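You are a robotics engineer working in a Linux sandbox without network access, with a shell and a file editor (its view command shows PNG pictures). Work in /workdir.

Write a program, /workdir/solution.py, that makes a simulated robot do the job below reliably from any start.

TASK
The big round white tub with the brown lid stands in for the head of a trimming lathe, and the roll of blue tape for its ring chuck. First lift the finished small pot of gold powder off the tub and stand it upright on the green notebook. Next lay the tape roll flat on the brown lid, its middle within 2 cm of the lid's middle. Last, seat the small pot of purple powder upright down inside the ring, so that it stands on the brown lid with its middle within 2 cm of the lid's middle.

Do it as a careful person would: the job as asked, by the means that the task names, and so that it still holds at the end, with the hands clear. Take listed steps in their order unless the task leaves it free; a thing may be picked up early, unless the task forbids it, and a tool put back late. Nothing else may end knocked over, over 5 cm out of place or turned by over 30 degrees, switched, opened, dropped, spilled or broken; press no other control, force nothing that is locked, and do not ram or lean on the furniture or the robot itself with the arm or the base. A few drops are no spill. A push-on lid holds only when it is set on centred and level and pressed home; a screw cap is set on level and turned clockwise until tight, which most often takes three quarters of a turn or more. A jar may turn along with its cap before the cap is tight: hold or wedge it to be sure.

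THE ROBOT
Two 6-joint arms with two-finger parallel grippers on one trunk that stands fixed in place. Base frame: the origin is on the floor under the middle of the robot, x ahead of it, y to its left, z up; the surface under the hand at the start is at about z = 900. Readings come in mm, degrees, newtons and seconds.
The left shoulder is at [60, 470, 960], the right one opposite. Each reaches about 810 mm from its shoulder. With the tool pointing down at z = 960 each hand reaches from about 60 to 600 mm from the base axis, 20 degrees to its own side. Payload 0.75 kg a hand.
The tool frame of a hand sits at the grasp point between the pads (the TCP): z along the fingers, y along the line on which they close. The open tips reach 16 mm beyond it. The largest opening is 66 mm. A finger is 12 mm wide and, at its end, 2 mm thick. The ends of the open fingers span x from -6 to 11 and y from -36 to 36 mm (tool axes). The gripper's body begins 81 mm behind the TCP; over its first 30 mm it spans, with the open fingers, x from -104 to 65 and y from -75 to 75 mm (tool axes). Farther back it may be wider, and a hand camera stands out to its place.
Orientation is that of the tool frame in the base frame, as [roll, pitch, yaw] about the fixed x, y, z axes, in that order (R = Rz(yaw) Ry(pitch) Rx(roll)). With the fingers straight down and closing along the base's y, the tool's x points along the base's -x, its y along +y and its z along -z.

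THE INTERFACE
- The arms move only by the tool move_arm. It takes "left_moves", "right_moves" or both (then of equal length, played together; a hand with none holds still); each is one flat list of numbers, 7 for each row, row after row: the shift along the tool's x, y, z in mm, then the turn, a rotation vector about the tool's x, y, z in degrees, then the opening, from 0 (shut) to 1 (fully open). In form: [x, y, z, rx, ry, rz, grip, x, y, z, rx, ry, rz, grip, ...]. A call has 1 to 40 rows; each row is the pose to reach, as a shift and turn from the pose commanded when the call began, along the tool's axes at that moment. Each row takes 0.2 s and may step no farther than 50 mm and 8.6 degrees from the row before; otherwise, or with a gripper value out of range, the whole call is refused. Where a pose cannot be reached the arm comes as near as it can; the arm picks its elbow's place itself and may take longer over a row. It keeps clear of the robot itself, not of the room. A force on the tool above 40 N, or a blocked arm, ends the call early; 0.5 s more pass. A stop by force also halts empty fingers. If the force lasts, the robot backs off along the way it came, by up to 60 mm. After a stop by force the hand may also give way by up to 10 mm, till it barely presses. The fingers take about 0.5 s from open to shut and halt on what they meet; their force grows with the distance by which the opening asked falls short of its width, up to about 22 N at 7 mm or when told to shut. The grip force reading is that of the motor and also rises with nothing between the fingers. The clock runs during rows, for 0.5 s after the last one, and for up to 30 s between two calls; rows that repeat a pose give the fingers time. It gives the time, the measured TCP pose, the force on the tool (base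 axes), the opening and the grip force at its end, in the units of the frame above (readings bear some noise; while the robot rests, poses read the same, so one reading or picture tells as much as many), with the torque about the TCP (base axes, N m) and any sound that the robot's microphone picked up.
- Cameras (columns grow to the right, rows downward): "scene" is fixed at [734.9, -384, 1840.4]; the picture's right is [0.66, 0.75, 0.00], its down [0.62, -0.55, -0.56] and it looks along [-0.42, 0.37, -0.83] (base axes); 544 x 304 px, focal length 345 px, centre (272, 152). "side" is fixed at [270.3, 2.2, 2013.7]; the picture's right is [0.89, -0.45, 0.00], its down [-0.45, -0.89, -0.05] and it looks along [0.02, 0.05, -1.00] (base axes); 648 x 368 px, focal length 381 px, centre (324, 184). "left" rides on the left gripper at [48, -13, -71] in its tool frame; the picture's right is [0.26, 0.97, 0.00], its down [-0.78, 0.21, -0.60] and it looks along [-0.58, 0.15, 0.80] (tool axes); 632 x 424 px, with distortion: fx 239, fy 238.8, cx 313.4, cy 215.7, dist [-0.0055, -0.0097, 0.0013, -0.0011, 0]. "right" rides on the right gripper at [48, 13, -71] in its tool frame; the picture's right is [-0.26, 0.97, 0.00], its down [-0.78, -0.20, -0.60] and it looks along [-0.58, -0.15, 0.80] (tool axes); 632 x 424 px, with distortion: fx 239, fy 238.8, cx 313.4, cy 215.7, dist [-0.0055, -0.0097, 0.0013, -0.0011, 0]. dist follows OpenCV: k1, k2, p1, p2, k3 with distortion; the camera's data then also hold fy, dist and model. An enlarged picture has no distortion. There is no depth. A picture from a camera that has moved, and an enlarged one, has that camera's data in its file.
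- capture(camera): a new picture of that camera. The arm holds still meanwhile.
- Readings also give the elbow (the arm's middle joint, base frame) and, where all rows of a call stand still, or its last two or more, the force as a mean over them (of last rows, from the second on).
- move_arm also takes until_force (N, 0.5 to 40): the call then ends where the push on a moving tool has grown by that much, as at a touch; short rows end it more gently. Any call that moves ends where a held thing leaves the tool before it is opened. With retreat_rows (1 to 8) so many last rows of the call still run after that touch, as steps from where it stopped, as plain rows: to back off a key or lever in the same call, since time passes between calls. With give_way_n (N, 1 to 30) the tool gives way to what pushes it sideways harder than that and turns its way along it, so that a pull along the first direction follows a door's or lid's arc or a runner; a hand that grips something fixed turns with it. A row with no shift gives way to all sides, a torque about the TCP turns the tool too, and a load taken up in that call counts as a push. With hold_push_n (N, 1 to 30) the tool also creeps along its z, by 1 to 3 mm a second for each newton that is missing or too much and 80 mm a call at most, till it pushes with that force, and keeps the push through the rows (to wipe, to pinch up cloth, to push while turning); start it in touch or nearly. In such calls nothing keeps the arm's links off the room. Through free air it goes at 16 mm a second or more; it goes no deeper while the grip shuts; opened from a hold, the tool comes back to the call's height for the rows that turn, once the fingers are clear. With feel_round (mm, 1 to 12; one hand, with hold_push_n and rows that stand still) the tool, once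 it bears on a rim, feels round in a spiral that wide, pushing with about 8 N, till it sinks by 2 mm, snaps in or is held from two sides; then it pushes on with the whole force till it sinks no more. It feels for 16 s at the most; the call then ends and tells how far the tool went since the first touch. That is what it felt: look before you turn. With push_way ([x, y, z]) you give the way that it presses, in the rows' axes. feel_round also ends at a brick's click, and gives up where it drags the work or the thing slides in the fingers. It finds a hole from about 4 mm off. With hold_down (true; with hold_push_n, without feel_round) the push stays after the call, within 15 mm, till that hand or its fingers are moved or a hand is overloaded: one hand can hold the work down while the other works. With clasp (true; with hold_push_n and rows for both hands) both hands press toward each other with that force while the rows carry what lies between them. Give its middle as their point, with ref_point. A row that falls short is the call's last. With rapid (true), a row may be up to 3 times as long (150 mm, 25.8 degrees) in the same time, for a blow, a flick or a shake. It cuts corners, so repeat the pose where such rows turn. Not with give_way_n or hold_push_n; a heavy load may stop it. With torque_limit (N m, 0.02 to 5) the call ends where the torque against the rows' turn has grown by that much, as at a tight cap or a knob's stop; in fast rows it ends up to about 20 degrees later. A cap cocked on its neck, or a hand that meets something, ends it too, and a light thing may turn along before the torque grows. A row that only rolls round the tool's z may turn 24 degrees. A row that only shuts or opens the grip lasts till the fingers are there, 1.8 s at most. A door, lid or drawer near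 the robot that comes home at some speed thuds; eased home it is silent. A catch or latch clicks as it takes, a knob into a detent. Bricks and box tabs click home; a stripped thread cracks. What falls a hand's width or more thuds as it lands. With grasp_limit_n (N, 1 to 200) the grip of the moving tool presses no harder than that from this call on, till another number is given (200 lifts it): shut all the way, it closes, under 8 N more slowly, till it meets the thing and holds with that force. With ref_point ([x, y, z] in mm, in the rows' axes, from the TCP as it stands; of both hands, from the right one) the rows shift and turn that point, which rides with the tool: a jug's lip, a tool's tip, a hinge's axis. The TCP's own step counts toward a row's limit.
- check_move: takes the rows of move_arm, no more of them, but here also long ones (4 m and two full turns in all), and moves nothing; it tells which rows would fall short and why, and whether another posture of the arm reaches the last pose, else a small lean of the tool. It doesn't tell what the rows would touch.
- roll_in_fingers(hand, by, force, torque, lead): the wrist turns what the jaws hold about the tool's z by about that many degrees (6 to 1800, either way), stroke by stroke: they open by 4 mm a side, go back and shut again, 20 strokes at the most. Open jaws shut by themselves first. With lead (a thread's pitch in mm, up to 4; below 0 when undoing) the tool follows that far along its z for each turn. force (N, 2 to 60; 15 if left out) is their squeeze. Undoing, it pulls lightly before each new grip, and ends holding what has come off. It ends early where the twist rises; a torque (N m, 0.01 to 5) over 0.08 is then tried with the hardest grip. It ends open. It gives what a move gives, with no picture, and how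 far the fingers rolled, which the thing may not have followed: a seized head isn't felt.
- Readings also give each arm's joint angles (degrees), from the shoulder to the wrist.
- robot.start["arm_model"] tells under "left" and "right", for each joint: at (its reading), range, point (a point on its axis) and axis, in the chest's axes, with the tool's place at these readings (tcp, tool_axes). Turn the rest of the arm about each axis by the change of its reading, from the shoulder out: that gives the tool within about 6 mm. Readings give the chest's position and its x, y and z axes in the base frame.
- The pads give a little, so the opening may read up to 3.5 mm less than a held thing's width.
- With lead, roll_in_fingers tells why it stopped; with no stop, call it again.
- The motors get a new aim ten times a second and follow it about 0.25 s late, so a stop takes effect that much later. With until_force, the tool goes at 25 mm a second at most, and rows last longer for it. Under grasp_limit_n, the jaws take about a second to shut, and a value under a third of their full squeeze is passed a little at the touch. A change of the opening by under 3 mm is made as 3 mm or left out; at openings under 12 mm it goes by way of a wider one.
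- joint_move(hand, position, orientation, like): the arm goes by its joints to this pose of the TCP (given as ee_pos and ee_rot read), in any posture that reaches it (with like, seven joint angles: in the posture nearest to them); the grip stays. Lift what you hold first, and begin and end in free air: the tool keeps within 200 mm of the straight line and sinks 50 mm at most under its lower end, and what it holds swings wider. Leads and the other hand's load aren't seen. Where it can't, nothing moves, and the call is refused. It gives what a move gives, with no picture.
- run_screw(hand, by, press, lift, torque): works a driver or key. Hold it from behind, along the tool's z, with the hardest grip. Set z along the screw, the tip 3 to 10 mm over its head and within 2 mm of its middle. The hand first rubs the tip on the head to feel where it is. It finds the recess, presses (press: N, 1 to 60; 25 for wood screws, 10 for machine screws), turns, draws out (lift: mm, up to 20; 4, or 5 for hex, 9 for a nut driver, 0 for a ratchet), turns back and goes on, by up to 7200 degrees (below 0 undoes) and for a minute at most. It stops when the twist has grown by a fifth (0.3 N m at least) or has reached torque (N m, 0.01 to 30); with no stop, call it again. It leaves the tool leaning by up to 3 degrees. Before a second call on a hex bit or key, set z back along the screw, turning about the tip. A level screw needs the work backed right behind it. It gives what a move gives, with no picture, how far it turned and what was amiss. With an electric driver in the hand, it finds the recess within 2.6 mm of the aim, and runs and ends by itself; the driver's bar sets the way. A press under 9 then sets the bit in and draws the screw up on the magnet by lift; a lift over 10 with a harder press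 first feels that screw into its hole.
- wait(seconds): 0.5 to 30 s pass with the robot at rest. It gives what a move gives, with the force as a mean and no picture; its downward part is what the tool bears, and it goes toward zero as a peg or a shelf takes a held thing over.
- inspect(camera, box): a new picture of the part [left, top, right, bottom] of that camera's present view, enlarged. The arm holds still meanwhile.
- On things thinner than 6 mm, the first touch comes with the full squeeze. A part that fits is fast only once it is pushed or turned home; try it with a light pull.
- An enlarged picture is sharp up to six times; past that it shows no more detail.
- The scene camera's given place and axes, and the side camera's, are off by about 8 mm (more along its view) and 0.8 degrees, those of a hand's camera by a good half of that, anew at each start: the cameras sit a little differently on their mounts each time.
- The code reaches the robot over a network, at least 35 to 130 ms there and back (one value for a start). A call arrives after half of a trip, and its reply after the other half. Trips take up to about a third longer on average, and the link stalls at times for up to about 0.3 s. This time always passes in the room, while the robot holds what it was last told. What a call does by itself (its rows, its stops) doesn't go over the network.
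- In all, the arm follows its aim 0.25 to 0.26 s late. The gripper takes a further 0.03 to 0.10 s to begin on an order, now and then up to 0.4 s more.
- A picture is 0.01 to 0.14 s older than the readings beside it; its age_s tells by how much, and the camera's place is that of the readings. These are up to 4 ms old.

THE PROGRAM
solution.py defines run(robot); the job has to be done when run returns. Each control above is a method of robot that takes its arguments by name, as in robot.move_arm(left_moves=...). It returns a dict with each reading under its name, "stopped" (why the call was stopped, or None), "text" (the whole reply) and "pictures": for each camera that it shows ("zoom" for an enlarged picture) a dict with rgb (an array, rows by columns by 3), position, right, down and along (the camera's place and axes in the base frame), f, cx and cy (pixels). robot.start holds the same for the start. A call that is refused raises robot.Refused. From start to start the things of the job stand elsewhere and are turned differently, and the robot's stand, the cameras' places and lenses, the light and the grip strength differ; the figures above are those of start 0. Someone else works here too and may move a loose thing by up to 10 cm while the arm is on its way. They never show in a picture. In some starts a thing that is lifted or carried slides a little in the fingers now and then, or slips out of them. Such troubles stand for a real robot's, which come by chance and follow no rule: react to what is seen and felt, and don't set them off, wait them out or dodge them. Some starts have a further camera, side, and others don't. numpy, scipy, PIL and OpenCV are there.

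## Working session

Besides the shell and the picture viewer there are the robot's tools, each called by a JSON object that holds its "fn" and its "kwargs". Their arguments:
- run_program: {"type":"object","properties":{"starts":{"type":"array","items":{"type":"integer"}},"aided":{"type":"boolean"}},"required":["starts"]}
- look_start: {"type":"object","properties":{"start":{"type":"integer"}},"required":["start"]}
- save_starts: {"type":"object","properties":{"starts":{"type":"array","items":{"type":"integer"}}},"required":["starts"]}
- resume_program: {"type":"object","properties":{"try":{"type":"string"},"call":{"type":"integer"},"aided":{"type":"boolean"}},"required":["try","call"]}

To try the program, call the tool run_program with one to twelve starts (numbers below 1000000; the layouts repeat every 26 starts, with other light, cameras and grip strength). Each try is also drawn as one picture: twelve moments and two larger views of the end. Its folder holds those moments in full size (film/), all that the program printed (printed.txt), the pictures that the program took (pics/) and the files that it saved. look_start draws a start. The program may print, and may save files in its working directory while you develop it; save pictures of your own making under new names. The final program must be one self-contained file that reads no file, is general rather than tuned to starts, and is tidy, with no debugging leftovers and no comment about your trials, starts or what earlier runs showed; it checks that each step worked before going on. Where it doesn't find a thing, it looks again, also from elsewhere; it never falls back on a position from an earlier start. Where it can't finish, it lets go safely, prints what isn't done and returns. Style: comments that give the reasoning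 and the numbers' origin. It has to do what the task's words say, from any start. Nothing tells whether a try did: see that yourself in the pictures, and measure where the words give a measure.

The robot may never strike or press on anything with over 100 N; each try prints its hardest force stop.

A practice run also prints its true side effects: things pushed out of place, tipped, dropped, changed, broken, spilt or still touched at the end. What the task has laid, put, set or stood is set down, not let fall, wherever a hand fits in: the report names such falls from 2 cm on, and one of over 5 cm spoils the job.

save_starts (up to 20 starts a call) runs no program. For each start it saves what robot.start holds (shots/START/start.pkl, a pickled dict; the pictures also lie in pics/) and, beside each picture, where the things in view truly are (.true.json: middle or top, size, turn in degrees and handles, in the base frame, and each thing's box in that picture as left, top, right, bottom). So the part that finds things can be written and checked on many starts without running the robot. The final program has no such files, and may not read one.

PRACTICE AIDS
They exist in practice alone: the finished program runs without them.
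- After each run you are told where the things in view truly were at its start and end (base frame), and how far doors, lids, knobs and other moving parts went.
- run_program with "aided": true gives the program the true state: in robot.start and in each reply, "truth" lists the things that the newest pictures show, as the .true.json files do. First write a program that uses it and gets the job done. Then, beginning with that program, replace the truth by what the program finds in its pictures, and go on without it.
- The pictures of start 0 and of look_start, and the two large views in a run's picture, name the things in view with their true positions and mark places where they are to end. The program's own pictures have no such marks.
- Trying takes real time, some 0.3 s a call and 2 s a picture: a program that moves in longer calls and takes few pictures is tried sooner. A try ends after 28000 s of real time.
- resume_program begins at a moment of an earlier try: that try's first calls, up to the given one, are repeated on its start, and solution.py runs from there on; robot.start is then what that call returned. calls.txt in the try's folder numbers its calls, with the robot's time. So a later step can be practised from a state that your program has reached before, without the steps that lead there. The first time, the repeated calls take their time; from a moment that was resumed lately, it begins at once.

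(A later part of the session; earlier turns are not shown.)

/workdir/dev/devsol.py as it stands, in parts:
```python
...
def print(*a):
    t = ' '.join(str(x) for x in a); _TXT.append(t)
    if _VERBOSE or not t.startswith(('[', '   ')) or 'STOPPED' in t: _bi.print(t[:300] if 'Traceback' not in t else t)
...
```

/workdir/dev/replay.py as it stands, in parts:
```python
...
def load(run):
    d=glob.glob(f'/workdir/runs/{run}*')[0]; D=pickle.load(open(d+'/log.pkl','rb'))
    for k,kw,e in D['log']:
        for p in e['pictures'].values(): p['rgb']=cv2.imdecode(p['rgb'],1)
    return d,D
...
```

```bash
cd /workdir/dev; cat p3.py
```

```text
# ---------------------------------------------------------------------------------------------
# Choosing a grasp

# The hand turns outward from the line to its shoulder by one of these angles. The smallest keeps
# the rolled wrist some 10 degrees from its stop; the others get the hand past a neighbour.
SWINGS = (25.0, 40.0, 55.0)
# The tub is out of reach with the fingers straight down. From 32 degrees on the camera looks down
# on the work; over 53 the hand's body would come down to the bench.
LEANS = np.arange(32.0, 54.0, 3.0)
WRIST_LENGTH = 200.0                # from the wrist to the grasp point
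WRIST_REACH = 595.0                 # the arm is stretched at 606 mm, and stiff with friction near that
# Points on the fingers' outer sides and on the hand's body (tool axes), from the robot's data.
FINGER_HULL = np.array([[x, side * y, z] for x in (-10, 10) for side in (-1, 1)
                        for y, z in ((36, 16), (47, -4), (56, -30), (66, -55))], float)
BODY_HULL = np.array([[x, y, -81] for x in (-40, 10, 65) for y in (-75, -38, 0, 38, 75)]
                     + [[x, y, z] for x, z in ((-70, -90), (-104, -94), (-112, -135)) for y in (-25, 0, 25)], float)
# Where the grasp point goes, from the thing's foot: ahead, to the left, up. A pot is held by its cap,
# so high that the fingertips stay over the ring when it's seated. The ring is too wide for the
# hand and is held by its wall, at its side, where its weight doesn't swing it about the pads.
GRASPS = {"pot": [np.array([-1.5, 0.0, 39.0])],
          "ring": [np.array([-2.0, side * 47.0, 20.0]) for side in (1, -1)]}
OPENING = {"pot": FULL_OPENING, "ring": 44.0}           # while the fingers come and go
HELD_WIDTH = {"pot": (42.0, 54.0), "ring": (13.0, 24.0)}    # 51 and 18 mm, less the pads' give
# Places of the hand near a grasp, again as ahead, left, up.
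LOOKOUT = np.array([-55.0, 0.0, 100.0])     # shows all that lies within 10 cm of the thing
HOVER = np.array([0.0, 0.0, 40.0])          # leaves the fingertips 2 cm over the thing
CLEARANCE = 25.0                            # the soft joints dip by up to 15 mm on the way


@dataclass
class Hold:
    """A way to hold a thing; it stays the same from taking it to setting it down."""
    arm: Arm
    grasp: np.ndarray
    lean: float

    def stance(self, foot, swing):
        """The tool's position and axes for a thing at `foot`, and the level axes of its heading."""
        position = foot
        for _ in range(2):
            heading = self.arm.heading(position, swing)
            position = foot + turn(heading * UP) @ self.grasp
        return position, tool_axes(heading, self.lean), turn(heading * UP)

    def room(self, foot, swing, others):
        """The least distance of the hand from the bench, the other things and the end of its reach."""
        position, axes, level = self.stance(foot, swing)
        room = []
        for shift in (0 * UP, HOVER, level @ LOOKOUT):
            body = position + shift + BODY_HULL @ axes.T
            points = np.vstack([body, position + shift + FINGER_HULL @ axes.T])
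            wrist = position + shift - WRIST_LENGTH * axes[:, 2]
            room += [WRIST_REACH + 10 - np.linalg.norm(wrist - self.arm.shoulder), body[:, 2].min() - TABLE]
            room += [np.maximum(-other.margin(points), points[:, 2] - other.top[2]).min() for other in others]
        return min(room)

    def best_swing(self, foot, others):
        """The swing with most room, as (score, swing); room over 25 mm is of no further use."""
        return max((min(self.room(foot, swing, others), 25.0) - 0.05 * swing, swing) for swing in SWINGS)


# ---------------------------------------------------------------------------------------------
# The job

STEPS = {"gold": "stand the gold pot on the notebook",
         "ring": "lay the tape roll in the middle of the lid",
         "purple": "seat the purple pot in the ring"}
BASES = {"gold": ("book",), "ring": ("tub",), "purple": ("ring", "tub")}     # what each is set on or in
# The left hand's places to wait and to search from; the right hand's are their mirror images.
# They lie 10 cm over the tallest stack, and between them show all of the bench that is in reach.
REST = np.array([320.0, 440.0, 1150.0])
VIEWPOINTS = np.array([[270.0, 270.0, 1170.0], [390.0, 130.0, 1160.0], [450.0, 380.0, 1160.0],
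                       [230.0, 60.0, 1160.0]])
MOVED = 125.0                       # someone may move a thing by 10 cm; the rest is for errors
ROUNDS = 16


class Job:
    def __init__(self, robot):
        self.robot = robot
        self.arms = [Arm(robot, "left"), Arm(robot, "right")]
        self.things = {}            # where each standing thing was seen last
        self.hold = None            # how the thing in the hand is held
        self.source = None          # where it was taken from
        self.touched = set()

    # Seeing

    def supported(self, thing):
        """Whether what lies under the thing's middle agrees with the height it's taken to stand at."""
        for base in (self.things[name] for name in ("tub", "book") if name in self.things):
            on_top = abs(thing.foot[2] - base.top[2]) < 5.0
            if thing.name in STEPS and (base.margin(thing.foot) < -15.0 if on_top else base.margin(thing.foot) > 15.0):
                return False
        return True

    def spot(self, view, name):
        """The trace of a standing thing in this view, or None."""
        known = self.things.get(name)
        stands = [(self.things[base].top, RADIUS[base]) for base in ("tub", "book") if base in self.things]
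        if known:
            areas = [(known.foot, MOVED)]
        elif name == "gold" and name not in self.touched:
            areas = [(self.things["tub"].top, RADIUS["tub"])] if "tub" in self.things else []
        else:
            areas = [(BENCH_MIDDLE, BENCH_RADIUS)] + (stands if name in STEPS else [])
        options = []
        for merit, result in (entry for area in areas for entry in search(view, name, *area, known)):
            thing = result.thing
            # Less evidence will do where the thing is expected, for there the hand often hides it.
            expected = bool(known and apart(thing.foot, known.foot) < known.error + view.error(thing))
            if merit < LEAST_MERIT[thing.kind][expected] or not self.supported(thing):
                continue
            if thing.kind == "pot" and not expected:
                # The caps are alike, so a pot in a new place has to show its powder. Gold passes
                # for the lid's brown.
                purple, gold = (glass_area(view, thing, colour) > 30.0 for colour in ("purple", "tub"))
                if not (purple if name == "purple" else gold and not purple):
                    continue
            options.append((merit + 0.15 * expected, result))
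        return max(options, key=lambda option: option[0])[1] if options else None

    def look(self, arm):
        """Take a picture with this hand, and from it correct the places of the things, the hand's
        own tilt and height, and the place of what it holds. Returns the names of what it showed."""
        taken = view = arm.view()
        seen = set()
        if arm.load:
            load = arm.carried
            found = search(view, load.name, load.foot, 20.0, load)
            if found and found[0][0] > LEAST_MERIT[load.kind][True]:
                load = found[0][1].thing
                arm.carry(load)
                seen.add(load.name)
            view.open = 1 - view.silhouette(load, RADIUS[load.kind] + 1.5, 0.0, HEIGHT[load.kind])
        # The surest things come first: they fix the camera's pose, which the faint caps need.
        traces, change = [], np.zeros(3)
        for name in KIND:
            found = name != self.in_hand() and self.spot(view, name)
            if not found:
                continue
            # What fits only with a camera pose of its own is a look-alike.
            trial, _, things = adjust(taken, traces + [found], change)
            retraced = [trace(taken.corrected(trial), thing, 2.0) for thing in things]
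            if any(new.share < 0.6 * old.share for old, new in zip(traces + [found], retraced)):
                continue
            change, doubt, things = adjust(taken, retraced, trial)
            traces = [replace(new, thing=thing) for new, thing in zip(retraced, things)]
            self.things.update({thing.name: replace(thing, error=view.error(thing)) for thing in things})
            view = taken.corrected(change)
            view.doubt = doubt + JITTER
            seen.add(name)
        if traces:
            arm.learn(change, doubt)
        return seen

    def watch(self, arm, name, limit):
        """Look again at a thing that the hand is making for; it must lie within `limit` of its place."""
        before = self.things[name].foot
        if name not in self.look(arm):
            del self.things[name]
            raise Setback(f"the {TITLE[name]} doesn't show where it was")
        if apart(self.things[name].foot, before) > limit:
            raise Setback(f"the {TITLE[name]} isn't where it was")

    def survey(self):
        """Search from one viewpoint after another until the place of every standing thing is known."""
        for viewpoint in VIEWPOINTS:
            for arm in self.arms:
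                if len(self.things) + bool(self.hold) == len(KIND):
                    return
                self.clear_way(arm)
                self.visit(arm, viewpoint)
                self.look(arm)
        missing = [TITLE[name] for name in KIND if name not in self.things and name != self.in_hand()]
        if missing:
            raise Setback("nowhere to be seen: " + ", ".join(missing))

    # Moving about

    def prepare(self):
        """Roll both hands over, out at the sides where they have room, and calibrate their cameras."""
        for arm in self.arms:
            position = REST * [1, arm.sign, 1] + [0, -80 * arm.sign, 0]
            for lean, roll in ((25.0, 0.0), (32.0, 90.0), (38.0, 180.0)):
                arm.go(position, tool_axes(arm.heading(position, SWINGS[0]), lean, arm.sign * roll), 20.0)
            arm.find_lens()

    def travel(self, arm, position, axes):
        """Go up, across and down, with the hand and its load clear over the tallest thing."""
        tallest = max([thing.top[2] for thing in self.things.values()] + [TABLE + HEIGHT["tub"]])
        height = tallest + CLEARANCE + (self.hold.grasp[2] if arm.load else 20.0)
        if apart(position, arm.position) > 30.0:
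            if arm.position[2] < height - 8.0:
                arm.go(np.array([*arm.position[:2], height]), arm.axes)
            if position[2] < height - 8.0:
                arm.go(np.array([*position[:2], height]), axes, 15.0)
        arm.go(position, axes)

    def visit(self, arm, place):
        position = place * [1, arm.sign, 1]
        self.travel(arm, position, tool_axes(arm.heading(position, SWINGS[0]), self.hold.lean if arm.load else 38.0))

    def clear_way(self, arm):
        """Send the other hand to its own side, unless it's there."""
        for other in self.arms:
            if other is not arm and other.sign * other.position[1] < REST[1] - 100.0:
                self.visit(other, REST)

    # The steps

    def in_hand(self):
        return self.hold.arm.load.name if self.hold else None

    def goal(self, name):
        """Where this thing's foot belongs."""
        base = self.things[BASES[name][0]]
        return base.foot if base.kind == "ring" else base.top

    def others(self, *names):
        return [thing for thing in self.things.values() if thing.name not in names]

    def done(self, name):
        """Whether the thing was last seen where it belongs. The task allows 20 mm; the ring gets
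        less, since the pot has to go where the ring is."""
        if not all(needed in self.things for needed in (name, *BASES[name])):
            return False
        foot, base = self.things[name].foot, self.things[BASES[name][-1]]
        if abs(foot[2] - base.top[2]) > 5.0:
            return False
        if name == "gold":
            return base.margin(foot) > RADIUS["pot"] + 5.0
        if name == "ring":
            return apart(foot, base.foot) < (17.0 if "purple" in self.touched else 11.0)
        return apart(foot, base.foot) < 17.0 and apart(foot, self.things["ring"].foot) < RING_BORE - 22.0

    def choose_hold(self, name):
        """The hand, grasp and lean with most room at both ends of the way, and the swing to take it with."""
        thing, options = self.things[name], []
        beneath = [other.name for other in self.others(name) if other.top[2] < thing.foot[2] + 5.0]
        for arm in self.arms:
            for grasp in GRASPS[thing.kind]:
                for lean in LEANS:
                    hold = Hold(arm, grasp, lean)
                    taking, swing = hold.best_swing(thing.foot, self.others(name, *beneath))
                    setting, _ = hold.best_swing(self.goal(name), self.others(name, *BASES[name]))
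                    options.append((min(taking, setting) + 0.2 * max(taking, setting) - 0.2 * lean,
                                    min(taking, setting), hold, swing))
        _, room, hold, swing = max(options, key=lambda option: option[0])
        if room < -5.0:
            raise Setback(f"no hand has room to move the {TITLE[name]}")
        return hold, swing

    def take(self, name):
        """Close in on the thing in stages, looking at each, and grip it."""
        hold, swing = self.choose_hold(name)
        arm, kind = hold.arm, KIND[name]

        def stance():
            return hold.stance(self.things[name].foot, swing)

        self.clear_way(arm)
        position, axes, level = stance()
        self.travel(arm, position + level @ LOOKOUT, axes)
        self.watch(arm, name, 45.0)
        arm.grip = OPENING[kind] / FULL_OPENING
        position, axes, _ = stance()
        arm.go(position + HOVER, axes, 3.0)
        self.watch(arm, name, 20.0)
        # The fingers pass the thing with 7 mm to spare. They come straight down, so that an error
        # in the hand's heading takes none of that.
        position, axes, _ = stance()
        arm.go(position + HOVER, axes, 3.0)
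        arm.go(position, axes, 2.0)
        self.watch(arm, name, 10.0)
        arm.go(*stance()[:2], 2.0)
        arm.set_opening(0.0)
        self.touched.add(name)
        low, high = HELD_WIDTH[kind]
        if not low < arm.opening < high:
            raise Setback(f"the fingers closed to {arm.opening:.0f} mm, which isn't the {TITLE[name]}")
        thing = self.things.pop(name)
        arm.carry(thing)
        arm.load.foot[1] = hold.grasp[1]            # closing has centred it between the pads
        arm.width, self.hold, self.source = arm.opening, hold, thing.foot

    def seat(self, foot, swing):
        """The tool's position and axes that put the held thing level with its foot here."""
        load = self.hold.arm.load
        _, axes, level = self.hold.stance(foot, swing)
        axes = turn(np.degrees(np.cross(axes @ load.axes[:, 2], UP))) @ axes
        return foot - axes @ load.foot, axes, level

    def put(self):
        """Carry the held thing to its place, see that it will land right, and set it down."""
        arm, name = self.hold.arm, self.in_hand()
        base = BASES[name][0]
        _, swing = self.hold.best_swing(self.goal(name), self.others(*BASES[name]))
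        above = (self.things[base].top[2] - self.goal(name)[2]) * UP
        # From straight above, the load hides its place; so first stop short of it and to one side.
        self.clear_way(arm)
        position, axes, level = self.seat(self.goal(name), swing)
        aside = -105.0 * np.sign(self.hold.grasp[1]) if name == "ring" else 60.0 * arm.sign
        self.travel(arm, position + above + level @ [-55.0, aside, 40.0], axes)
        self.watch(arm, base, 45.0)
        for _ in range(3):
            position, axes, _ = self.seat(self.goal(name), swing)
            arm.go(position + above + 18.0 * UP, axes, 2.5)
            self.watch(arm, base, 25.0)
            if apart(arm.carried.foot, self.goal(name)) < 4.0:
                break
        self.set_down(self.goal(name), swing)
        self.watch(arm, name, MOVED)

    def set_down(self, foot, swing):
        """Lower the held thing till it stands, let go and draw back."""
        arm = self.hold.arm
        position, axes, _ = self.seat(foot, swing)
        arm.go(position + 6.0 * UP, axes, 2.5)
        self.look(arm)
        # The joints give by about a mm for 2 N, so aiming 2 mm too low presses only lightly.
        position, axes, _ = self.seat(foot, swing)
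        arm.step(position - 2.0 * UP, axes, pace=3.0)
        thing = arm.carried
        self.things[thing.name] = Thing(thing.name, np.array([*thing.foot[:2], foot[2]]))
        arm.load = self.hold = None
        arm.set_opening(arm.width + 16.0 if thing.kind == "pot" and arm.width < 50 else OPENING[thing.kind])
        self.withdraw(arm)

    def withdraw(self, arm):
        """Draw the open fingers straight up, then back to where their camera shows the place."""
        level = unit(arm.axes[:, 2] * [1, 1, 0])
        position, axes = arm.position, arm.axes
        arm.step(position + HOVER, axes, pace=10.0)
        arm.grip = 1.0
        arm.go(position + LOOKOUT[0] * level + LOOKOUT[2] * UP, axes, 15.0)

    def recover(self):
        """After a setback, bring hands that are down among the things up again."""
        for arm in self.arms:
            arm.doubt = arm.doubt + FIRST_DOUBT / 4     # a wrong idea of its pose may have been to blame
            if arm.load and arm.opening < 0.4 * arm.width:
                arm.load = self.hold = None
                arm.set_opening(FULL_OPENING)
                self.robot.wait(seconds=2.0)            # let the fallen thing come to rest
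            if not arm.load and arm.position[2] < 1110.0:
                if arm.grip == 0.0:
                    arm.set_opening(min(arm.opening + 20.0, FULL_OPENING))
                self.withdraw(arm)

    def work(self):
        """Do the first step that isn't done, until all are."""
        for _ in range(ROUNDS):
            try:
                self.survey()
                name = self.in_hand() or next((name for name in STEPS if not self.done(name)), None)
                if name is None:
                    return
                if not self.hold:
                    self.take(name)
                self.put()
            except Setback as setback:
                print(f"Setback: {setback}.")
                self.recover()


def run(robot):
    job = Job(robot)
    job.prepare()
    job.work()
    job.clear_way(None)
    left = [step for name, step in STEPS.items() if not job.done(name)]
    print("Not done: " + "; ".join(left) + "." if left else "Done.")
```

```bash
cd /workdir; ls; ls dev; ls tries 2>/dev/null | tail -30; cat dev/tr.py; cat dev/moves.py
```

```text
dev
mont.py
pics
runs
shots
solution.py
start0
summ.py
build.sh
cand.py
col.py
core.py
devsol.py
ed.py
fing.py
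fing2.py
fing3.py
jl.py
jl2.py
kin.py
lag.py
lm.py
m.py
moves.py
p1.py
p2.py
p3.py
plot.py
replay.py
rim.py
settle.py
shape.py
shim.py
showc.py
stats.py
t_fixed.py
tr.py
truecam.py
vis0.py
vision.py
import sys,re,glob
# context around setbacks in trace.txt, compacted
for run in sys.argv[2:]:
    for d in sorted(glob.glob(f'/workdir/runs/{run}*')):
        L=open(d+'/trace.txt').read().split('\n'); k=int(sys.argv[1])
        keep=set(range(len(L))) if k<0 else {j for i,l in enumerate(L) if l.startswith(('Setback','Trace')) for j in range(i-k,i+k)}
        if keep: print('==',d[-20:])
        for i in sorted(keep):
            if 0<=i<len(L): print(re.sub(r' +',' ',re.sub(r' tw\[.*?\]| sd\[.*?\]| rot\[.*','',L[i])).replace('[ ','[')[:220])
import sys,glob,pickle,numpy as np
# true displacement of things between pictures while not held (aided runs)
np.set_printoptions(precision=0,suppress=True)
for run in sys.argv[1:]:
  for d in sorted(glob.glob(f'/workdir/runs/{run}*')):
    D=pickle.load(open(d+'/log.pkl','rb')); last={}
    for i,(k,kw,e) in enumerate([('s',{},D['start'])]+D['log']):
        if e.get('stopped'): print(d[-14:],i,'STOP',e['stopped'][:60])
        if k not in('s','capture'): continue
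        for t in e.get('truth') or []:
            if t['name'] in('notebook','shea butter tub','masking tape','small mica jar'):
                c=np.array(t['centre']); n=t['name']
                if t['tilt']>8: print(d[-14:],i,n,'tilt',t['tilt'],c)
                if abs(t['foot_top_z'][0]-900)<1:
                    if n in last and np.linalg.norm(c-last[n])>4: print(d[-14:],i,n,last[n],'->',c)
                    last[n]=c
```

```bash
cd /workdir; ls runs; python3 dev/tr.py -1 007_start10 | head -60; python3 dev/moves.py 007_start10 | head -20
```

```text
003_start0
004_start0
005_start0
005_start1
005_start2
006_start2
006_start3
006_start4
006_start5
006_start6
006_start7
007_start10
007_start11
007_start12
007_start13
007_start14
007_start15
007_start16
007_start17
007_start8
007_start9
== dir/runs/007_start10
 lens left [0. 4.2 0. ]
 lens right [3.5 -0.8 -9.5]
[11|p3] 30s look l [271.8 268.8 1171.5] rise -0.1 ring(0,-8) tub(-7,-8) book(-18,-6) gold(-7,-8) purple(-6,0)
 plan gold: right [-1.5 0. 39. ] lean 32.0 swing 25.0
[14|p4] 39s look r [353.9 -80.6 1150.4] rise 4.5 ring(18,-1) tub(5,-2) book(-11,4) gold(4,-3)
[18|p5] 44s look r [415.1 -55.1 1089.3] rise 3.8 ring(11,3) tub(2,1) gold(2,1)
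[23|p6] 50s look r [411.8 -51.7 1048.9] rise 3.8 ring(7,3) tub(2,1) gold(1,1) purple(-59,28)
 [26] grip 0 -> 47.8 at [410.1 -52.2 1049.4]
[30|p7] 62s look r [311.4 -435.8 985.2] rise -0.3 book(1,-4) gold*(1,-4,5;t8) load[-18.9 -0.4 32.9] tilt 1.7 w47.8
[33|p8] 66s look r [389.5 -395.1 969.1] rise -1.3 book(1,1) gold*(1,0,5;t9) load[-18.9 -0.5 32.9] tilt 0.6 w47.8
[37|p9] 71s look r [387.8 -391.3 968. ] rise -1.0 book(1,1) gold*(1,-0,5;t9) load[-19. -0.5 32.9] tilt 0.2 w47.8
[40|p10] 74s look r [388.1 -391.4 956.5] rise -1.2 book(1,1) gold*(1,-0,5;t9) load[-18.9 -0.4 32.7] tilt 0.1 w47.8
 [42] grip 64 -> 63.6 at [388.5 -387.3 948.8]
[45|p11] 81s look r [335.1 -379.3 1047.2] rise -2.4 book(3,-4) gold(5,-4)
 plan ring: left [-2. 47. 20.] lean 35.0 swing 25.0
[48|p12] 86s look l [376.8 313.1 1022.9] rise -0.9 ring(-3,-7) purple(-6,9)
[51|p13] 89s look l [421.2 307.7 960. ] rise -1.8 ring(-3,-6)
[54|p14] 93s look l [421.6 308.9 920.6] rise -1.4 ring(-4,-7)
 [57] grip 0 -> 17.8 at [418.6 307.7 918.9]
[60|p15] 103s look l [339.3 -78.4 1072. ] rise 0.4 ring*(1,-6,24;t19) tub(-1,-6) book(-11,-6) gold(-8,-8) load[-5.8 46.4 28.2] tilt 19.7 w16.1
 [67] go l [428.4 -14.3 1056.5] n=7 err[-28.7 -12.9 2.5]
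Setback: the left arm doesn't get to its aim.
 [76] go l [331. -81.9 1078.5] n=7 err[55.6 47.8 -22.3]
Setback: the left arm doesn't get to its aim.
 [83] go l [331. -81.9 1078.5] n=7 err[43.8 41. -23.2]
Setback: the left arm doesn't get to its aim.
 [90] go l [331. -81.9 1078.5] n=7 err[34.2 37.4 -31.2]
Setback: the left arm doesn't get to its aim.
 [97] go l [331. -81.9 1078.5] n=7 err[25. 33.6 -35.4]
Setback: the left arm doesn't get to its aim.
 [106] go l [331. -81.9 1078.5] n=7 err[19.9 33.3 -31.4]
Setback: the left arm doesn't get to its aim.
 [113] go l [331. -81.9 1078.5] n=7 err[14.2 31.8 -27.2]
Setback: the left arm doesn't get to its aim.
 [120] go l [331. -81.9 1078.5] n=7 err[11.9 31.2 -28.9]
Setback: the left arm doesn't get to its aim.
 [127] go l [331. -81.9 1078.5] n=7 err[9.9 27.6 -40.8]
Setback: the left arm doesn't get to its aim.
 [134] go l [331. -81.9 1078.5] n=7 err[4.7 27.9 -38.4]
Setback: the left arm doesn't get to its aim.
 [141] go l [331. -81.9 1078.5] n=7 err[2.5 26.4 -41. ]
Setback: the left arm doesn't get to its aim.
 [148] go l [331. -81.9 1078.5] n=7 err[-0.5 25.6 -40.5]
Setback: the left arm doesn't get to its aim.
 [155] go l [331. -81.9 1078.5] n=7 err[-3.4 25.1 -37.5]
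Setback: the left arm doesn't get to its aim.
 [162] go l [331. -81.9 1078.5] n=7 err[-4.3 26.2 -35.3]
Setback: the left arm doesn't get to its aim.
 [169] go l [331. -81.9 1078.5] n=7 err[-4.9 26.6 -33.4]
Setback: the left arm doesn't get to its aim.
Not done: lay the tape roll in the middle of the lid; seat the purple pot in the ring.
calls 174 pics 15 clock 228.1

ns/007_start10 33 small mica jar tilt 9 [ 390. -395.  952.]
ns/007_start10 37 small mica jar tilt 9 [ 388. -391.  950.]
ns/007_start10 40 small mica jar tilt 9 [ 388. -391.  939.]
ns/007_start10 60 masking tape tilt 19 [ 328. -118. 1056.]
```

```bash
cd /workdir; python3 - <<'E'
import pickle,numpy as np
D=pickle.load(open('runs/007_start10/log.pkl','rb'))
for i in (59,60,61,62,66,67,69):
    k,kw,e=D['log'][i]; print(i+1,k,{a:b for a,b in e.items() if a in('left_ee_pos','left_ee_rot','left_joint angles')}); print('   ',e['text'][:330].replace('\n',' | '))
print(D['log'][59][2].keys())
for t in D['log'][59][2]['truth']: 
    if t['name']=='masking tape': print(t)
for t in D['log'][32][2]['truth']: 
    if 'mica' in t['name']: print(t)
print(D['start']['arm_model']['left']['range'])
E
```

```text
60 capture {}
    taken
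61 move_arm {'left_ee_pos': [387.1, -39.9, 1062.0], 'left_ee_rot': [-178.2, -25.5, -28.6], 'left_joint angles': [62.4, 48.7, 0.0, 15.8, -15.5, 94.6, -150.0]}
    clock: 105.8 | left_ee_pos: [387.1, -39.9, 1062.0] | left_ee_rot: [-178.2, -25.5, -28.6] | left_wrist_force: [-7.3, 12.2, -4.3] | left_torque: [-0.17, -0.19, -0.02] | left_opening: 16.1 | left_grip_force: 32.7 | left_joint angles: [62.4, 48.7, 0.0, 15.8, -15.5, 94.6, -150.0] | left_elbow: [183.0, 236.2, 1112.9] | left hand out of reach, approache
62 move_arm {'left_ee_pos': [388.8, -37.6, 1060.8], 'left_ee_rot': [-178.2, -24.8, -28.7], 'left_joint angles': [61.9, 49.4, 0.0, 14.4, -14.9, 95.7, -150.6]}
    clock: 106.8 | left_ee_pos: [388.8, -37.6, 1060.8] | left_ee_rot: [-178.2, -24.8, -28.7] | left_wrist_force: [-5.2, 8.7, -2.0] | left_torque: [-0.22, -0.28, 0.01] | left_opening: 16.1 | left_grip_force: 33.2 | left_joint angles: [61.9, 49.4, 0.0, 14.4, -14.9, 95.7, -150.6] | left_elbow: [186.2, 234.9, 1109.8] | left hand out of reach, approached 
63 move_arm {'left_ee_pos': [391.3, -36.9, 1052.8], 'left_ee_rot': [-178.0, -23.9, -28.8], 'left_joint angles': [61.5, 49.4, 0.0, 15.9, -14.4, 95.1, -150.7]}
    clock: 107.9 | left_ee_pos: [391.3, -36.9, 1052.8] | left_ee_rot: [-178.0, -23.9, -28.8] | left_wrist_force: [3.0, -7.1, 1.8] | left_torque: [0.36, 0.1, 0.13] | left_opening: 16.1 | left_grip_force: 33.1 | left_joint angles: [61.5, 49.4, 0.0, 15.9, -14.4, 95.1, -150.7] | left_elbow: [187.1, 235.9, 1110.2] | left hand out of reach, approached as f
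67 move_arm {'left_ee_pos': [399.7, -27.2, 1058.7], 'left_ee_rot': [-179.0, -23.0, -28.4], 'left_joint angles': [59.8, 49.4, 0.0, 14.5, -12.8, 96.5, -152.0]}
    clock: 112.0 | left_ee_pos: [399.7, -27.2, 1058.7] | left_ee_rot: [-179.0, -23.0, -28.4] | left_wrist_force: [-4.6, 6.5, -3.1] | left_torque: [-0.16, -0.24, 0.02] | left_opening: 16.1 | left_grip_force: 33.0 | left_joint angles: [59.8, 49.4, 0.0, 14.5, -12.8, 96.5, -152.0] | left_elbow: [194.0, 240.1, 1109.9] | left hand out of reach, approached 
68 move_arm {'left_ee_pos': [399.5, -26.7, 1061.9], 'left_ee_rot': [-179.2, -23.3, -28.3], 'left_joint angles': [59.8, 49.4, 0.0, 13.7, -12.8, 96.9, -152.1]}
    clock: 113.8 | left_ee_pos: [399.5, -26.7, 1061.9] | left_ee_rot: [-179.2, -23.3, -28.3] | left_wrist_force: [-3.8, 6.0, -2.6] | left_torque: [-0.16, -0.27, -0.02] | left_opening: 16.1 | left_grip_force: 32.9 | left_joint angles: [59.8, 49.4, 0.0, 13.7, -12.8, 96.9, -152.1] | left_elbow: [194.0, 240.1, 1109.9] | right_ee_pos: [335.3, -376.1, 1091
70 move_arm {'left_ee_pos': [398.6, -27.4, 1062.0], 'left_ee_rot': [-179.2, -23.3, -28.4], 'left_joint angles': [59.9, 49.5, 0.0, 13.6, -12.8, 96.9, -152.1]}
    clock: 116.6 | left_ee_pos: [398.6, -27.4, 1062.0] | left_ee_rot: [-179.2, -23.3, -28.4] | left_wrist_force: [-1.3, 1.7, 0.8] | left_torque: [-0.15, -0.09, -0.08] | left_opening: 16.1 | left_grip_force: 33.4 | left_joint angles: [59.9, 49.5, 0.0, 13.6, -12.8, 96.9, -152.1] | left_elbow: [194.1, 239.0, 1110.0] | left hand out of reach, approached 
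dict_keys(['stopped', 'text', 'taken', 'truth', 'pictures'])
{'name': 'masking tape', 'centre': [328.0, -118.0, 1056.0], 'size': [112.0, 112.0, 25.0], 'yaw': 54.0, 'tilt': 19, 'foot_top_z': [1021.0, 1090.0]}
{'name': 'small mica jar', 'centre': [390.0, -395.0, 952.0], 'size': [48.0, 48.0, 41.0], 'yaw': -125.0, 'tilt': 9, 'foot_top_z': [926.0, 977.0]}
{'name': 'small mica jar', 'centre': [300.0, 70.0, 920.0], 'size': [48.0, 48.0, 41.0], 'yaw': 90.0, 'tilt': 0, 'foot_top_z': [900.0, 941.0]}
[[-175.0, 175.0], [-104.0, 70.0], [0.0, 0.0], [2.0, 178.0], [-175.0, 175.0], [-105.0, 126.0], [-175.0, 175.0]]
```

```bash
cd /workdir; cat dev/replay.py; ls runs/007_start10 runs/007_start10/film | head -40; cat runs/006_start7/*.txt | grep -v '^\[' | grep -v '^ *[0-9]' | head -30
```

```text
"""replay.py RUN [pics...]: feed a run's recorded replies to the current code (call kinds must match); overlays to /tmp/m.png"""
import sys,pickle,glob,cv2,numpy as np,importlib.util
def load(run):
    d=glob.glob(f'/workdir/runs/{run}*')[0]; D=pickle.load(open(d+'/log.pkl','rb'))
    for k,kw,e in D['log']:
        for p in e['pictures'].values(): p['rgb']=cv2.imdecode(p['rgb'],1)
    return d,D
def module(path):
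    sp=importlib.util.spec_from_file_location('S',path); S=importlib.util.module_from_spec(sp); sys.modules['S']=S; sp.loader.exec_module(S); return S
class End(BaseException): pass
class Rob:
    _replay=True
    class Refused(Exception): pass
    def __init__(s,D): s.start=D['start']; s.L=D['log']; s.i=0
    def __getattr__(s,k):
        def f(**kw):
            if s.i>=len(s.L) or s.L[s.i][0]!=k: raise End()
            s.i+=1; return s.L[s.i-1][2]
        return f
def overlay(S,job,arm,seen,rgb):
    im=rgb[:,:,::-1].copy(); v=S.View({**job.robot.start['pictures'][arm.side]}); v.eye=arm.position+arm.axes@arm.lens; v.axes=arm.axes@arm.mount_axes
    for t in list(job.things.values())+([arm.carried] if arm.load else []):
        for u in v.project(t.place(t.outline(v.eye)[0]))[::2]:
            if abs(u).max()<2000: cv2.circle(im,(int(u[0]*16),int(u[1]*16)),12,(0,255,255) if t.name in seen else (0,0,255),-1,cv2.LINE_AA,4)
    return im
def montage(ims,n=3,sc=1.0,out='/tmp/m.png'):
    ims=[cv2.resize(i,None,fx=sc,fy=sc,interpolation=cv2.INTER_AREA) for i in ims]
    h=max(i.shape[0] for i in ims);w=max(i.shape[1] for i in ims)
    M=np.zeros((h*((len(ims)+n-1)//n),w*n,3),np.uint8)
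    for k,im in enumerate(ims): M[k//n*h:k//n*h+im.shape[0],k%n*w:k%n*w+im.shape[1]]=im
    cv2.imwrite(out,M)
if __name__=='__main__':
    ims=[]
    for arg in sys.argv[1:]:
        run,ps=arg.split(':'); ps=eval('['+ps+']'); d,D=load(run); S=module(d+'/solution.py'); r=Rob(D); S.print=lambda *a:None
        def hook(job,arm,seen):
            if job.robot.npic in ps:
                im=overlay(S,job,arm,seen,r.L[r.i-1][2]['pictures'][arm.side]['rgb']); cv2.putText(im,f'{run} p{job.robot.npic}',(3,16),0,0.6,(0,0,255),2); ims.append(im)
            if job.robot.npic>=max(ps): raise End()
        S._HOOK=hook
        try: S.run(r)
        except End: pass
    montage(ims,3 if len(ims)<=9 else 4,1.0 if len(ims)<=9 else 0.75)
runs/007_start10:
calls.txt
film
film.png
log.pkl
pics
printed.txt
solution.py
trace.txt

runs/007_start10/film:
00_0s.png
01_22s.png
02_42s.png
03_54s.png
04_73s.png
05_91s.png
06_109s.png
07_129s.png
08_153s.png
09_170s.png
10_200s.png
11_228s.png
   [52] STOPPED stopped in row 8 (left hand): the held thing left the tool; the commanded pose is now the measured one
Setback: the tape roll has slipped out of the fingers.
Setback: the tape roll isn't where it was.
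Done.
calls 120 pics 35 clock 197.3
   lens left [ 2.8 -3.5  0.2]
   lens right [3.5 5.8 1.2]
   plan gold: right [-1.5  0.  39. ] lean 35.0 swing 25.0
   [19] go r [ 379.1   -7.1 1090. ] n=4 err[ 0.1  0.2 -0.2] rot[0.  0.1 0.2] q[  62.2   19.5   65.5  -21.8   63.4 -142.4]
   [24] grip 0 -> 49.2 at [ 403.7    8.4 1049.2]
   [38] grip 65 -> 65.2 at [ 391.8 -183.6  951.7]
   plan ring: left [-2. 47. 20.] lean 32.0 swing 25.0
   [51] grip 0 -> 19.6 at [417.3 380.2 918.5]
   [52] STOPPED stopped in row 8 (left hand): the held thing left the tool; the commanded pose is now the measured one
Setback: the tape roll has slipped out of the fingers.
   [53] grip 66 -> 66.0 at [ 423.9  378.8 1054.9]
   plan ring: left [-2. 47. 20.] lean 32.0 swing 25.0
Setback: the tape roll isn't where it was.
   plan ring: left [-2. 47. 20.] lean 32.0 swing 25.0
   [78] grip 0 -> 17.8 at [436.9 497.2 918.2]
   [89] grip 44 -> 43.8 at [ 427.9   40.1 1029.2]
   plan purple: left [-1.5  0.  39. ] lean 35.0 swing 25.0
   [102] grip 0 -> 49.2 at [298.6 121.2 940.3]
   [114] grip 65 -> 65.2 at [ 407.8   -2.3 1052.9]
Done.
calls 120 pics 35 clock 197.3
```

```bash
cd /workdir; python3 - <<'E'
import pickle,numpy as np
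D=pickle.load(open('runs/007_start10/log.pkl','rb'))
k,kw,e=D['log'][60]; print(e['text'][300:].replace('\n',' | ')[:900]); print([a for a in e.keys()])
E
python3 dev/replay.py 007_start10:6,7,9,10,14,15
```

```text
t hand out of reach, approached as far as the arm can: row 4 (row 4: the arm is stretched; short by 10.0 mm and 2.0 degrees) | right_ee_pos: [335.8, -376.4, 1055.0] | right_ee_rot: [175.6, -34.1, -8.6] | right_wrist_force: [3.8, 1.9, -1.5] | right_torque: [0.02, -0.09, 0.03] | right_opening: 63.6 | right_grip_force: 0.1 | right_joint angles: [36.9, -28.1, 0.0, 124.4, -30.1, 64.8, -124.8] | right_elbow: [-11.0, -523.0, 1253.0] | left joints allow a turn about the tool's z of: [20.0, -320.0] | chest position: [0.1, -0.1, 960.0] | chest axes: [[1.0, 0.0, 0.0], [0.0, 1.0, 0.0], [0.0, 0.0, 1.0]]
['stopped', 'text', 'clock', 'left_ee_pos', 'left_ee_rot', 'left_wrist_force', 'left_torque', 'left_opening', 'left_grip_force', 'left_joint angles', 'left_elbow', 'left hand out of reach, approached as far as the arm can', 'right_ee_pos', 'right_ee_rot', 'right_wrist_force', 'right_torque', 'right_opening', 'right_grip_force', 'right_joint angles', 'right_elbow', "left joints allow a turn about the tool's z of", 'chest position', 'chest axes', 'truth', 'pictures']
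```

View /tmp/m.png

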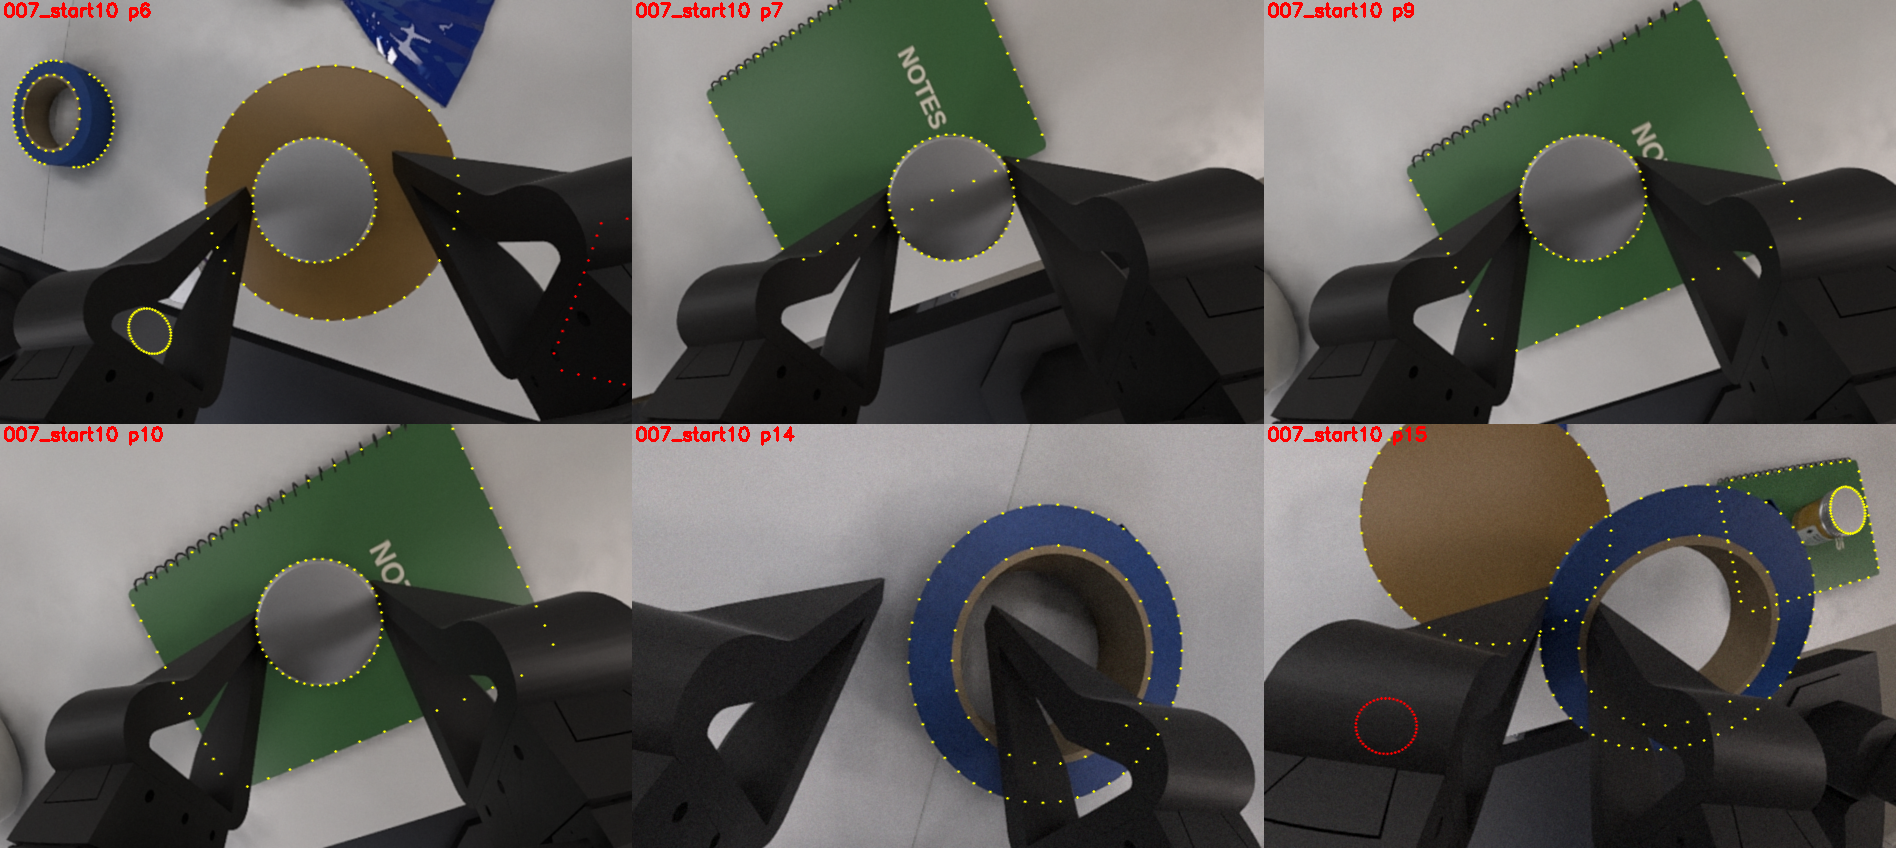

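```bash
cd /workdir; cat dev/stats.py; cat dev/showc.py | head -30; grep -c . /dev/null; nproc; python3 - <<'E'
import pickle,glob
for d in sorted(glob.glob('/workdir/runs/00[67]*')):
    D=pickle.load(open(d+'/log.pkl','rb'))
    n=[(i+1,k[:60]) for i,(_,kw,e) in enumerate(D['log']) for k in e if 'reach' in k or 'short' in k]
    if n: print(d[-12:],len(n),n[:2])
E
grep -h 'look' runs/00[567]*/trace.txt | grep -oE '(purple|gold|ring|tub|book)(\(-?[0-9]+,-?[0-9]+[^)]*\)|\[[^]]*\])' | python3 -c "
import sys,re
for l in sys.stdin:
    v=list(map(int,re.findall(r'-?\d+',l)))
    if '[' in l or abs(v[0])+abs(v[1])>45: print(l.strip(),end=' ')"
```

```text
import sys;sys.path.insert(0,'dev')
from cand import *
from multiprocessing import Pool
np.set_printoptions(precision=2,suppress=True,linewidth=200)
cv2.setNumThreads(1)
def one(run):
    L=dataset(run); S=module('/workdir/dev/core.py'); rows=[]; off=np.zeros(3)
    for e in L:
        v=view(S,e); T=e['T']
        # arm's xy offset from the best seen big thing
        for n in ('tub','ring','book'):
            if n in e['seen'] and n in e['things'] and n in T:
                d=e['things'][n][0]-T[n][0][0]
                if np.linalg.norm(d)<25: off=d*[1,1,0]; break
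        for kind in ('tub','ring','book','pot'):
            for f,tilt in T.get(kind,[]):
                if tilt>3 or min(abs(f[2]-z) for z in (900,913,1010))>1.5: continue
                if e['load'] and S.KIND[e['load'][0]]==kind and S.apart(e['load'][1],f)<30: continue
                name='gold' if kind=='pot' else kind
                for m,t in S.search(v,name,f+off,125):
                    d=min(S.apart(t.thing.foot,g+off) for g,_ in T[kind])
                    rows.append((kind,run,e['n'],m,t.share,*t.dbg,d,S.apart(t.thing.foot,v.eye),S.glass_area(v,t.thing,'purple') if kind=='pot' else 0,f[1]))
    return rows
if __name__=='__main__':
    R=sum(Pool(2).map(one,sys.argv[1:]),[]); pickle.dump(R,open('/tmp/stats.pkl','wb'))
    for kind in ('tub','ring','book','pot'):
        good=list({(r[1],r[2],r[-1]):r for r in sorted(R,key=lambda r:r[3]) if r[0]==kind and r[7]<8+.1*r[8]}.values()); bad=[r for r in R if r[0]==kind and r[7]>=20+.1*r[8]]
        print(kind,len(good),len(bad),'good pct',np.percentile([r[3] for r in good],[2,10,25,50,90]))
        for r in sorted(bad,key=lambda r:-r[3])[:4]: print('   bad',r[1:3],np.array(r[3:-1]))
        if kind=='pot':
            for r in sorted([r for r in good if r[8]<110],key=lambda r:r[3])[:6]: print('   weak',r[1:3],np.array(r[3:-1]))
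import sys;sys.path.insert(0,'dev')
from cand import *
S=module('/workdir/dev/core.py'); ims=[]
for arg in sys.argv[1:]:
    run,n=arg.split(':'); e=[e for e in dataset(run) if e['n']==int(n)][0]; v=view(S,e); im=cv2.imdecode(e['pic']['rgb'],1)[:,:,::-1].copy()
    for f,_ in e['T']['pot']:
        for m,t in S.search(v,'gold',f*[1,1,0]+[0,0,min((900,913,1010),key=lambda z:abs(z-f[2]))],125):
            if m<.35: continue
            for u in t.pixels[::2]: cv2.circle(im,(int(u[0]*16),int(u[1]*16)),12,(0,255,255),-1,cv2.LINE_AA,4)
            u=t.pixels.mean(0).astype(int); cv2.putText(im,f'{t.share:.2f}/{t.dbg[0]:.2f}',(int(u[0])-30,int(u[1])),0,.4,(0,0,255))
    cv2.putText(im,arg,(3,16),0,0.6,(0,0,255),2); ims.append(im)
montage(ims,3)
0
2
/007_start10 110 [(61, 'left hand out of reach, approached as far as the arm can'), (62, 'left hand out of reach, approached as far as the arm can')]
/007_start16 1 [(60, 'left hand out of reach, approached as far as the arm can')]
book(43,-141) ring(-29,-32) purple(-23,-44) ring(-25,-26) tub(-34,28) ring(-57,21) gold(-34,29) purple(-46,20) ring(-44,5) tub(-52,17) tub(-52,17) tub(-35,27) ring(-34,28) purple(-35,28) purple(-59,28) purple(-6,-58) 
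```

```bash
cd /workdir; grep -E 'book\(43,-141|purple\(-6,-58|purple\(-23,-44|ring\(-57,21' runs/00[567]*/trace.txt | cut -c1-60,100-260; cat dev/cand.py | head -40
```

```text
runs/006_start2/trace.txt:[10|p3] 29s look l [ 267.4  271.9 [0.1 0.7 1.7] book(43,-141) ring(-29,-32) purple(-23,-44)
runs/006_start4/trace.txt:[13|p4] 35s look r [ 266.  -271.8 [0.1 0.3 1.6] tub(-34,28) book(-10,26) ring(-57,21) gold(-34,29) purple(-46,20)
runs/007_start13/trace.txt:[62|p16] 104s look l [ 419.7   91 sd[0.5 0.6 1. ] ring*(-7,-1,3;t1) tub(-7,-1) book(-6,0) gold(-11,-3) purple(-6,-58) load[-11.   45.5  18.1] tilt 0.8 w18.0
"""Re-run the *current* vision on the recorded looks of runs (each with the state that the run's own code had before that look)."""
import sys,copy,pickle,os;sys.path.insert(0,'dev')
from replay import *
def dataset(run):
    d=glob.glob(f'/workdir/runs/{run}*')[0]; f=d+'/looks.pkl'
    if os.path.exists(f): return pickle.load(open(f,'rb'))
    d,D=load(run); S=module(d+'/solution.py'); r=Rob(D); S.print=lambda *a:None; out=[]
    def hook(job,arm,seen):
        e=r.L[r.i-1][2]; T=S._true(e.get('truth'))
        pic=dict(e['pictures'][arm.side]); pic['rgb']=cv2.imencode('.png',pic['rgb'])[1]
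        out.append(dict(run=run,n=job.robot.npic,pic=pic,eye=arm.position+arm.axes@arm.lens,axes=arm.axes@arm.mount_axes,pivot=arm.position,T=T,seen=seen,
            things={k:(t.foot,t.axes) for k,t in job.things.items()},load=arm.load and (arm.load.name,arm.carried.foot,arm.carried.axes)))
    S._HOOK=hook
    try: S.run(r)
    except End: pass
    pickle.dump(out,open(f,'wb')); return out
def view(S,e):
    v=S.View({**e['pic'],'rgb':cv2.imdecode(e['pic']['rgb'],1)}); v.eye,v.axes,v.pivot=e['eye'],e['axes'],e['pivot']; v.doubt=np.diag([.6,.6,3.])**2
    if e['load']:
        t=S.Thing(*e['load'],True); v.open=1-v.silhouette(t,S.RADIUS[t.kind]+1.5,0,S.HEIGHT[t.kind])
    return v
```

```bash
cd /workdir; python3 dev/replay.py 006_start2:3,4 007_start13:16 006_start4:3,4 007_start13:19
```

```text
(no output)
```

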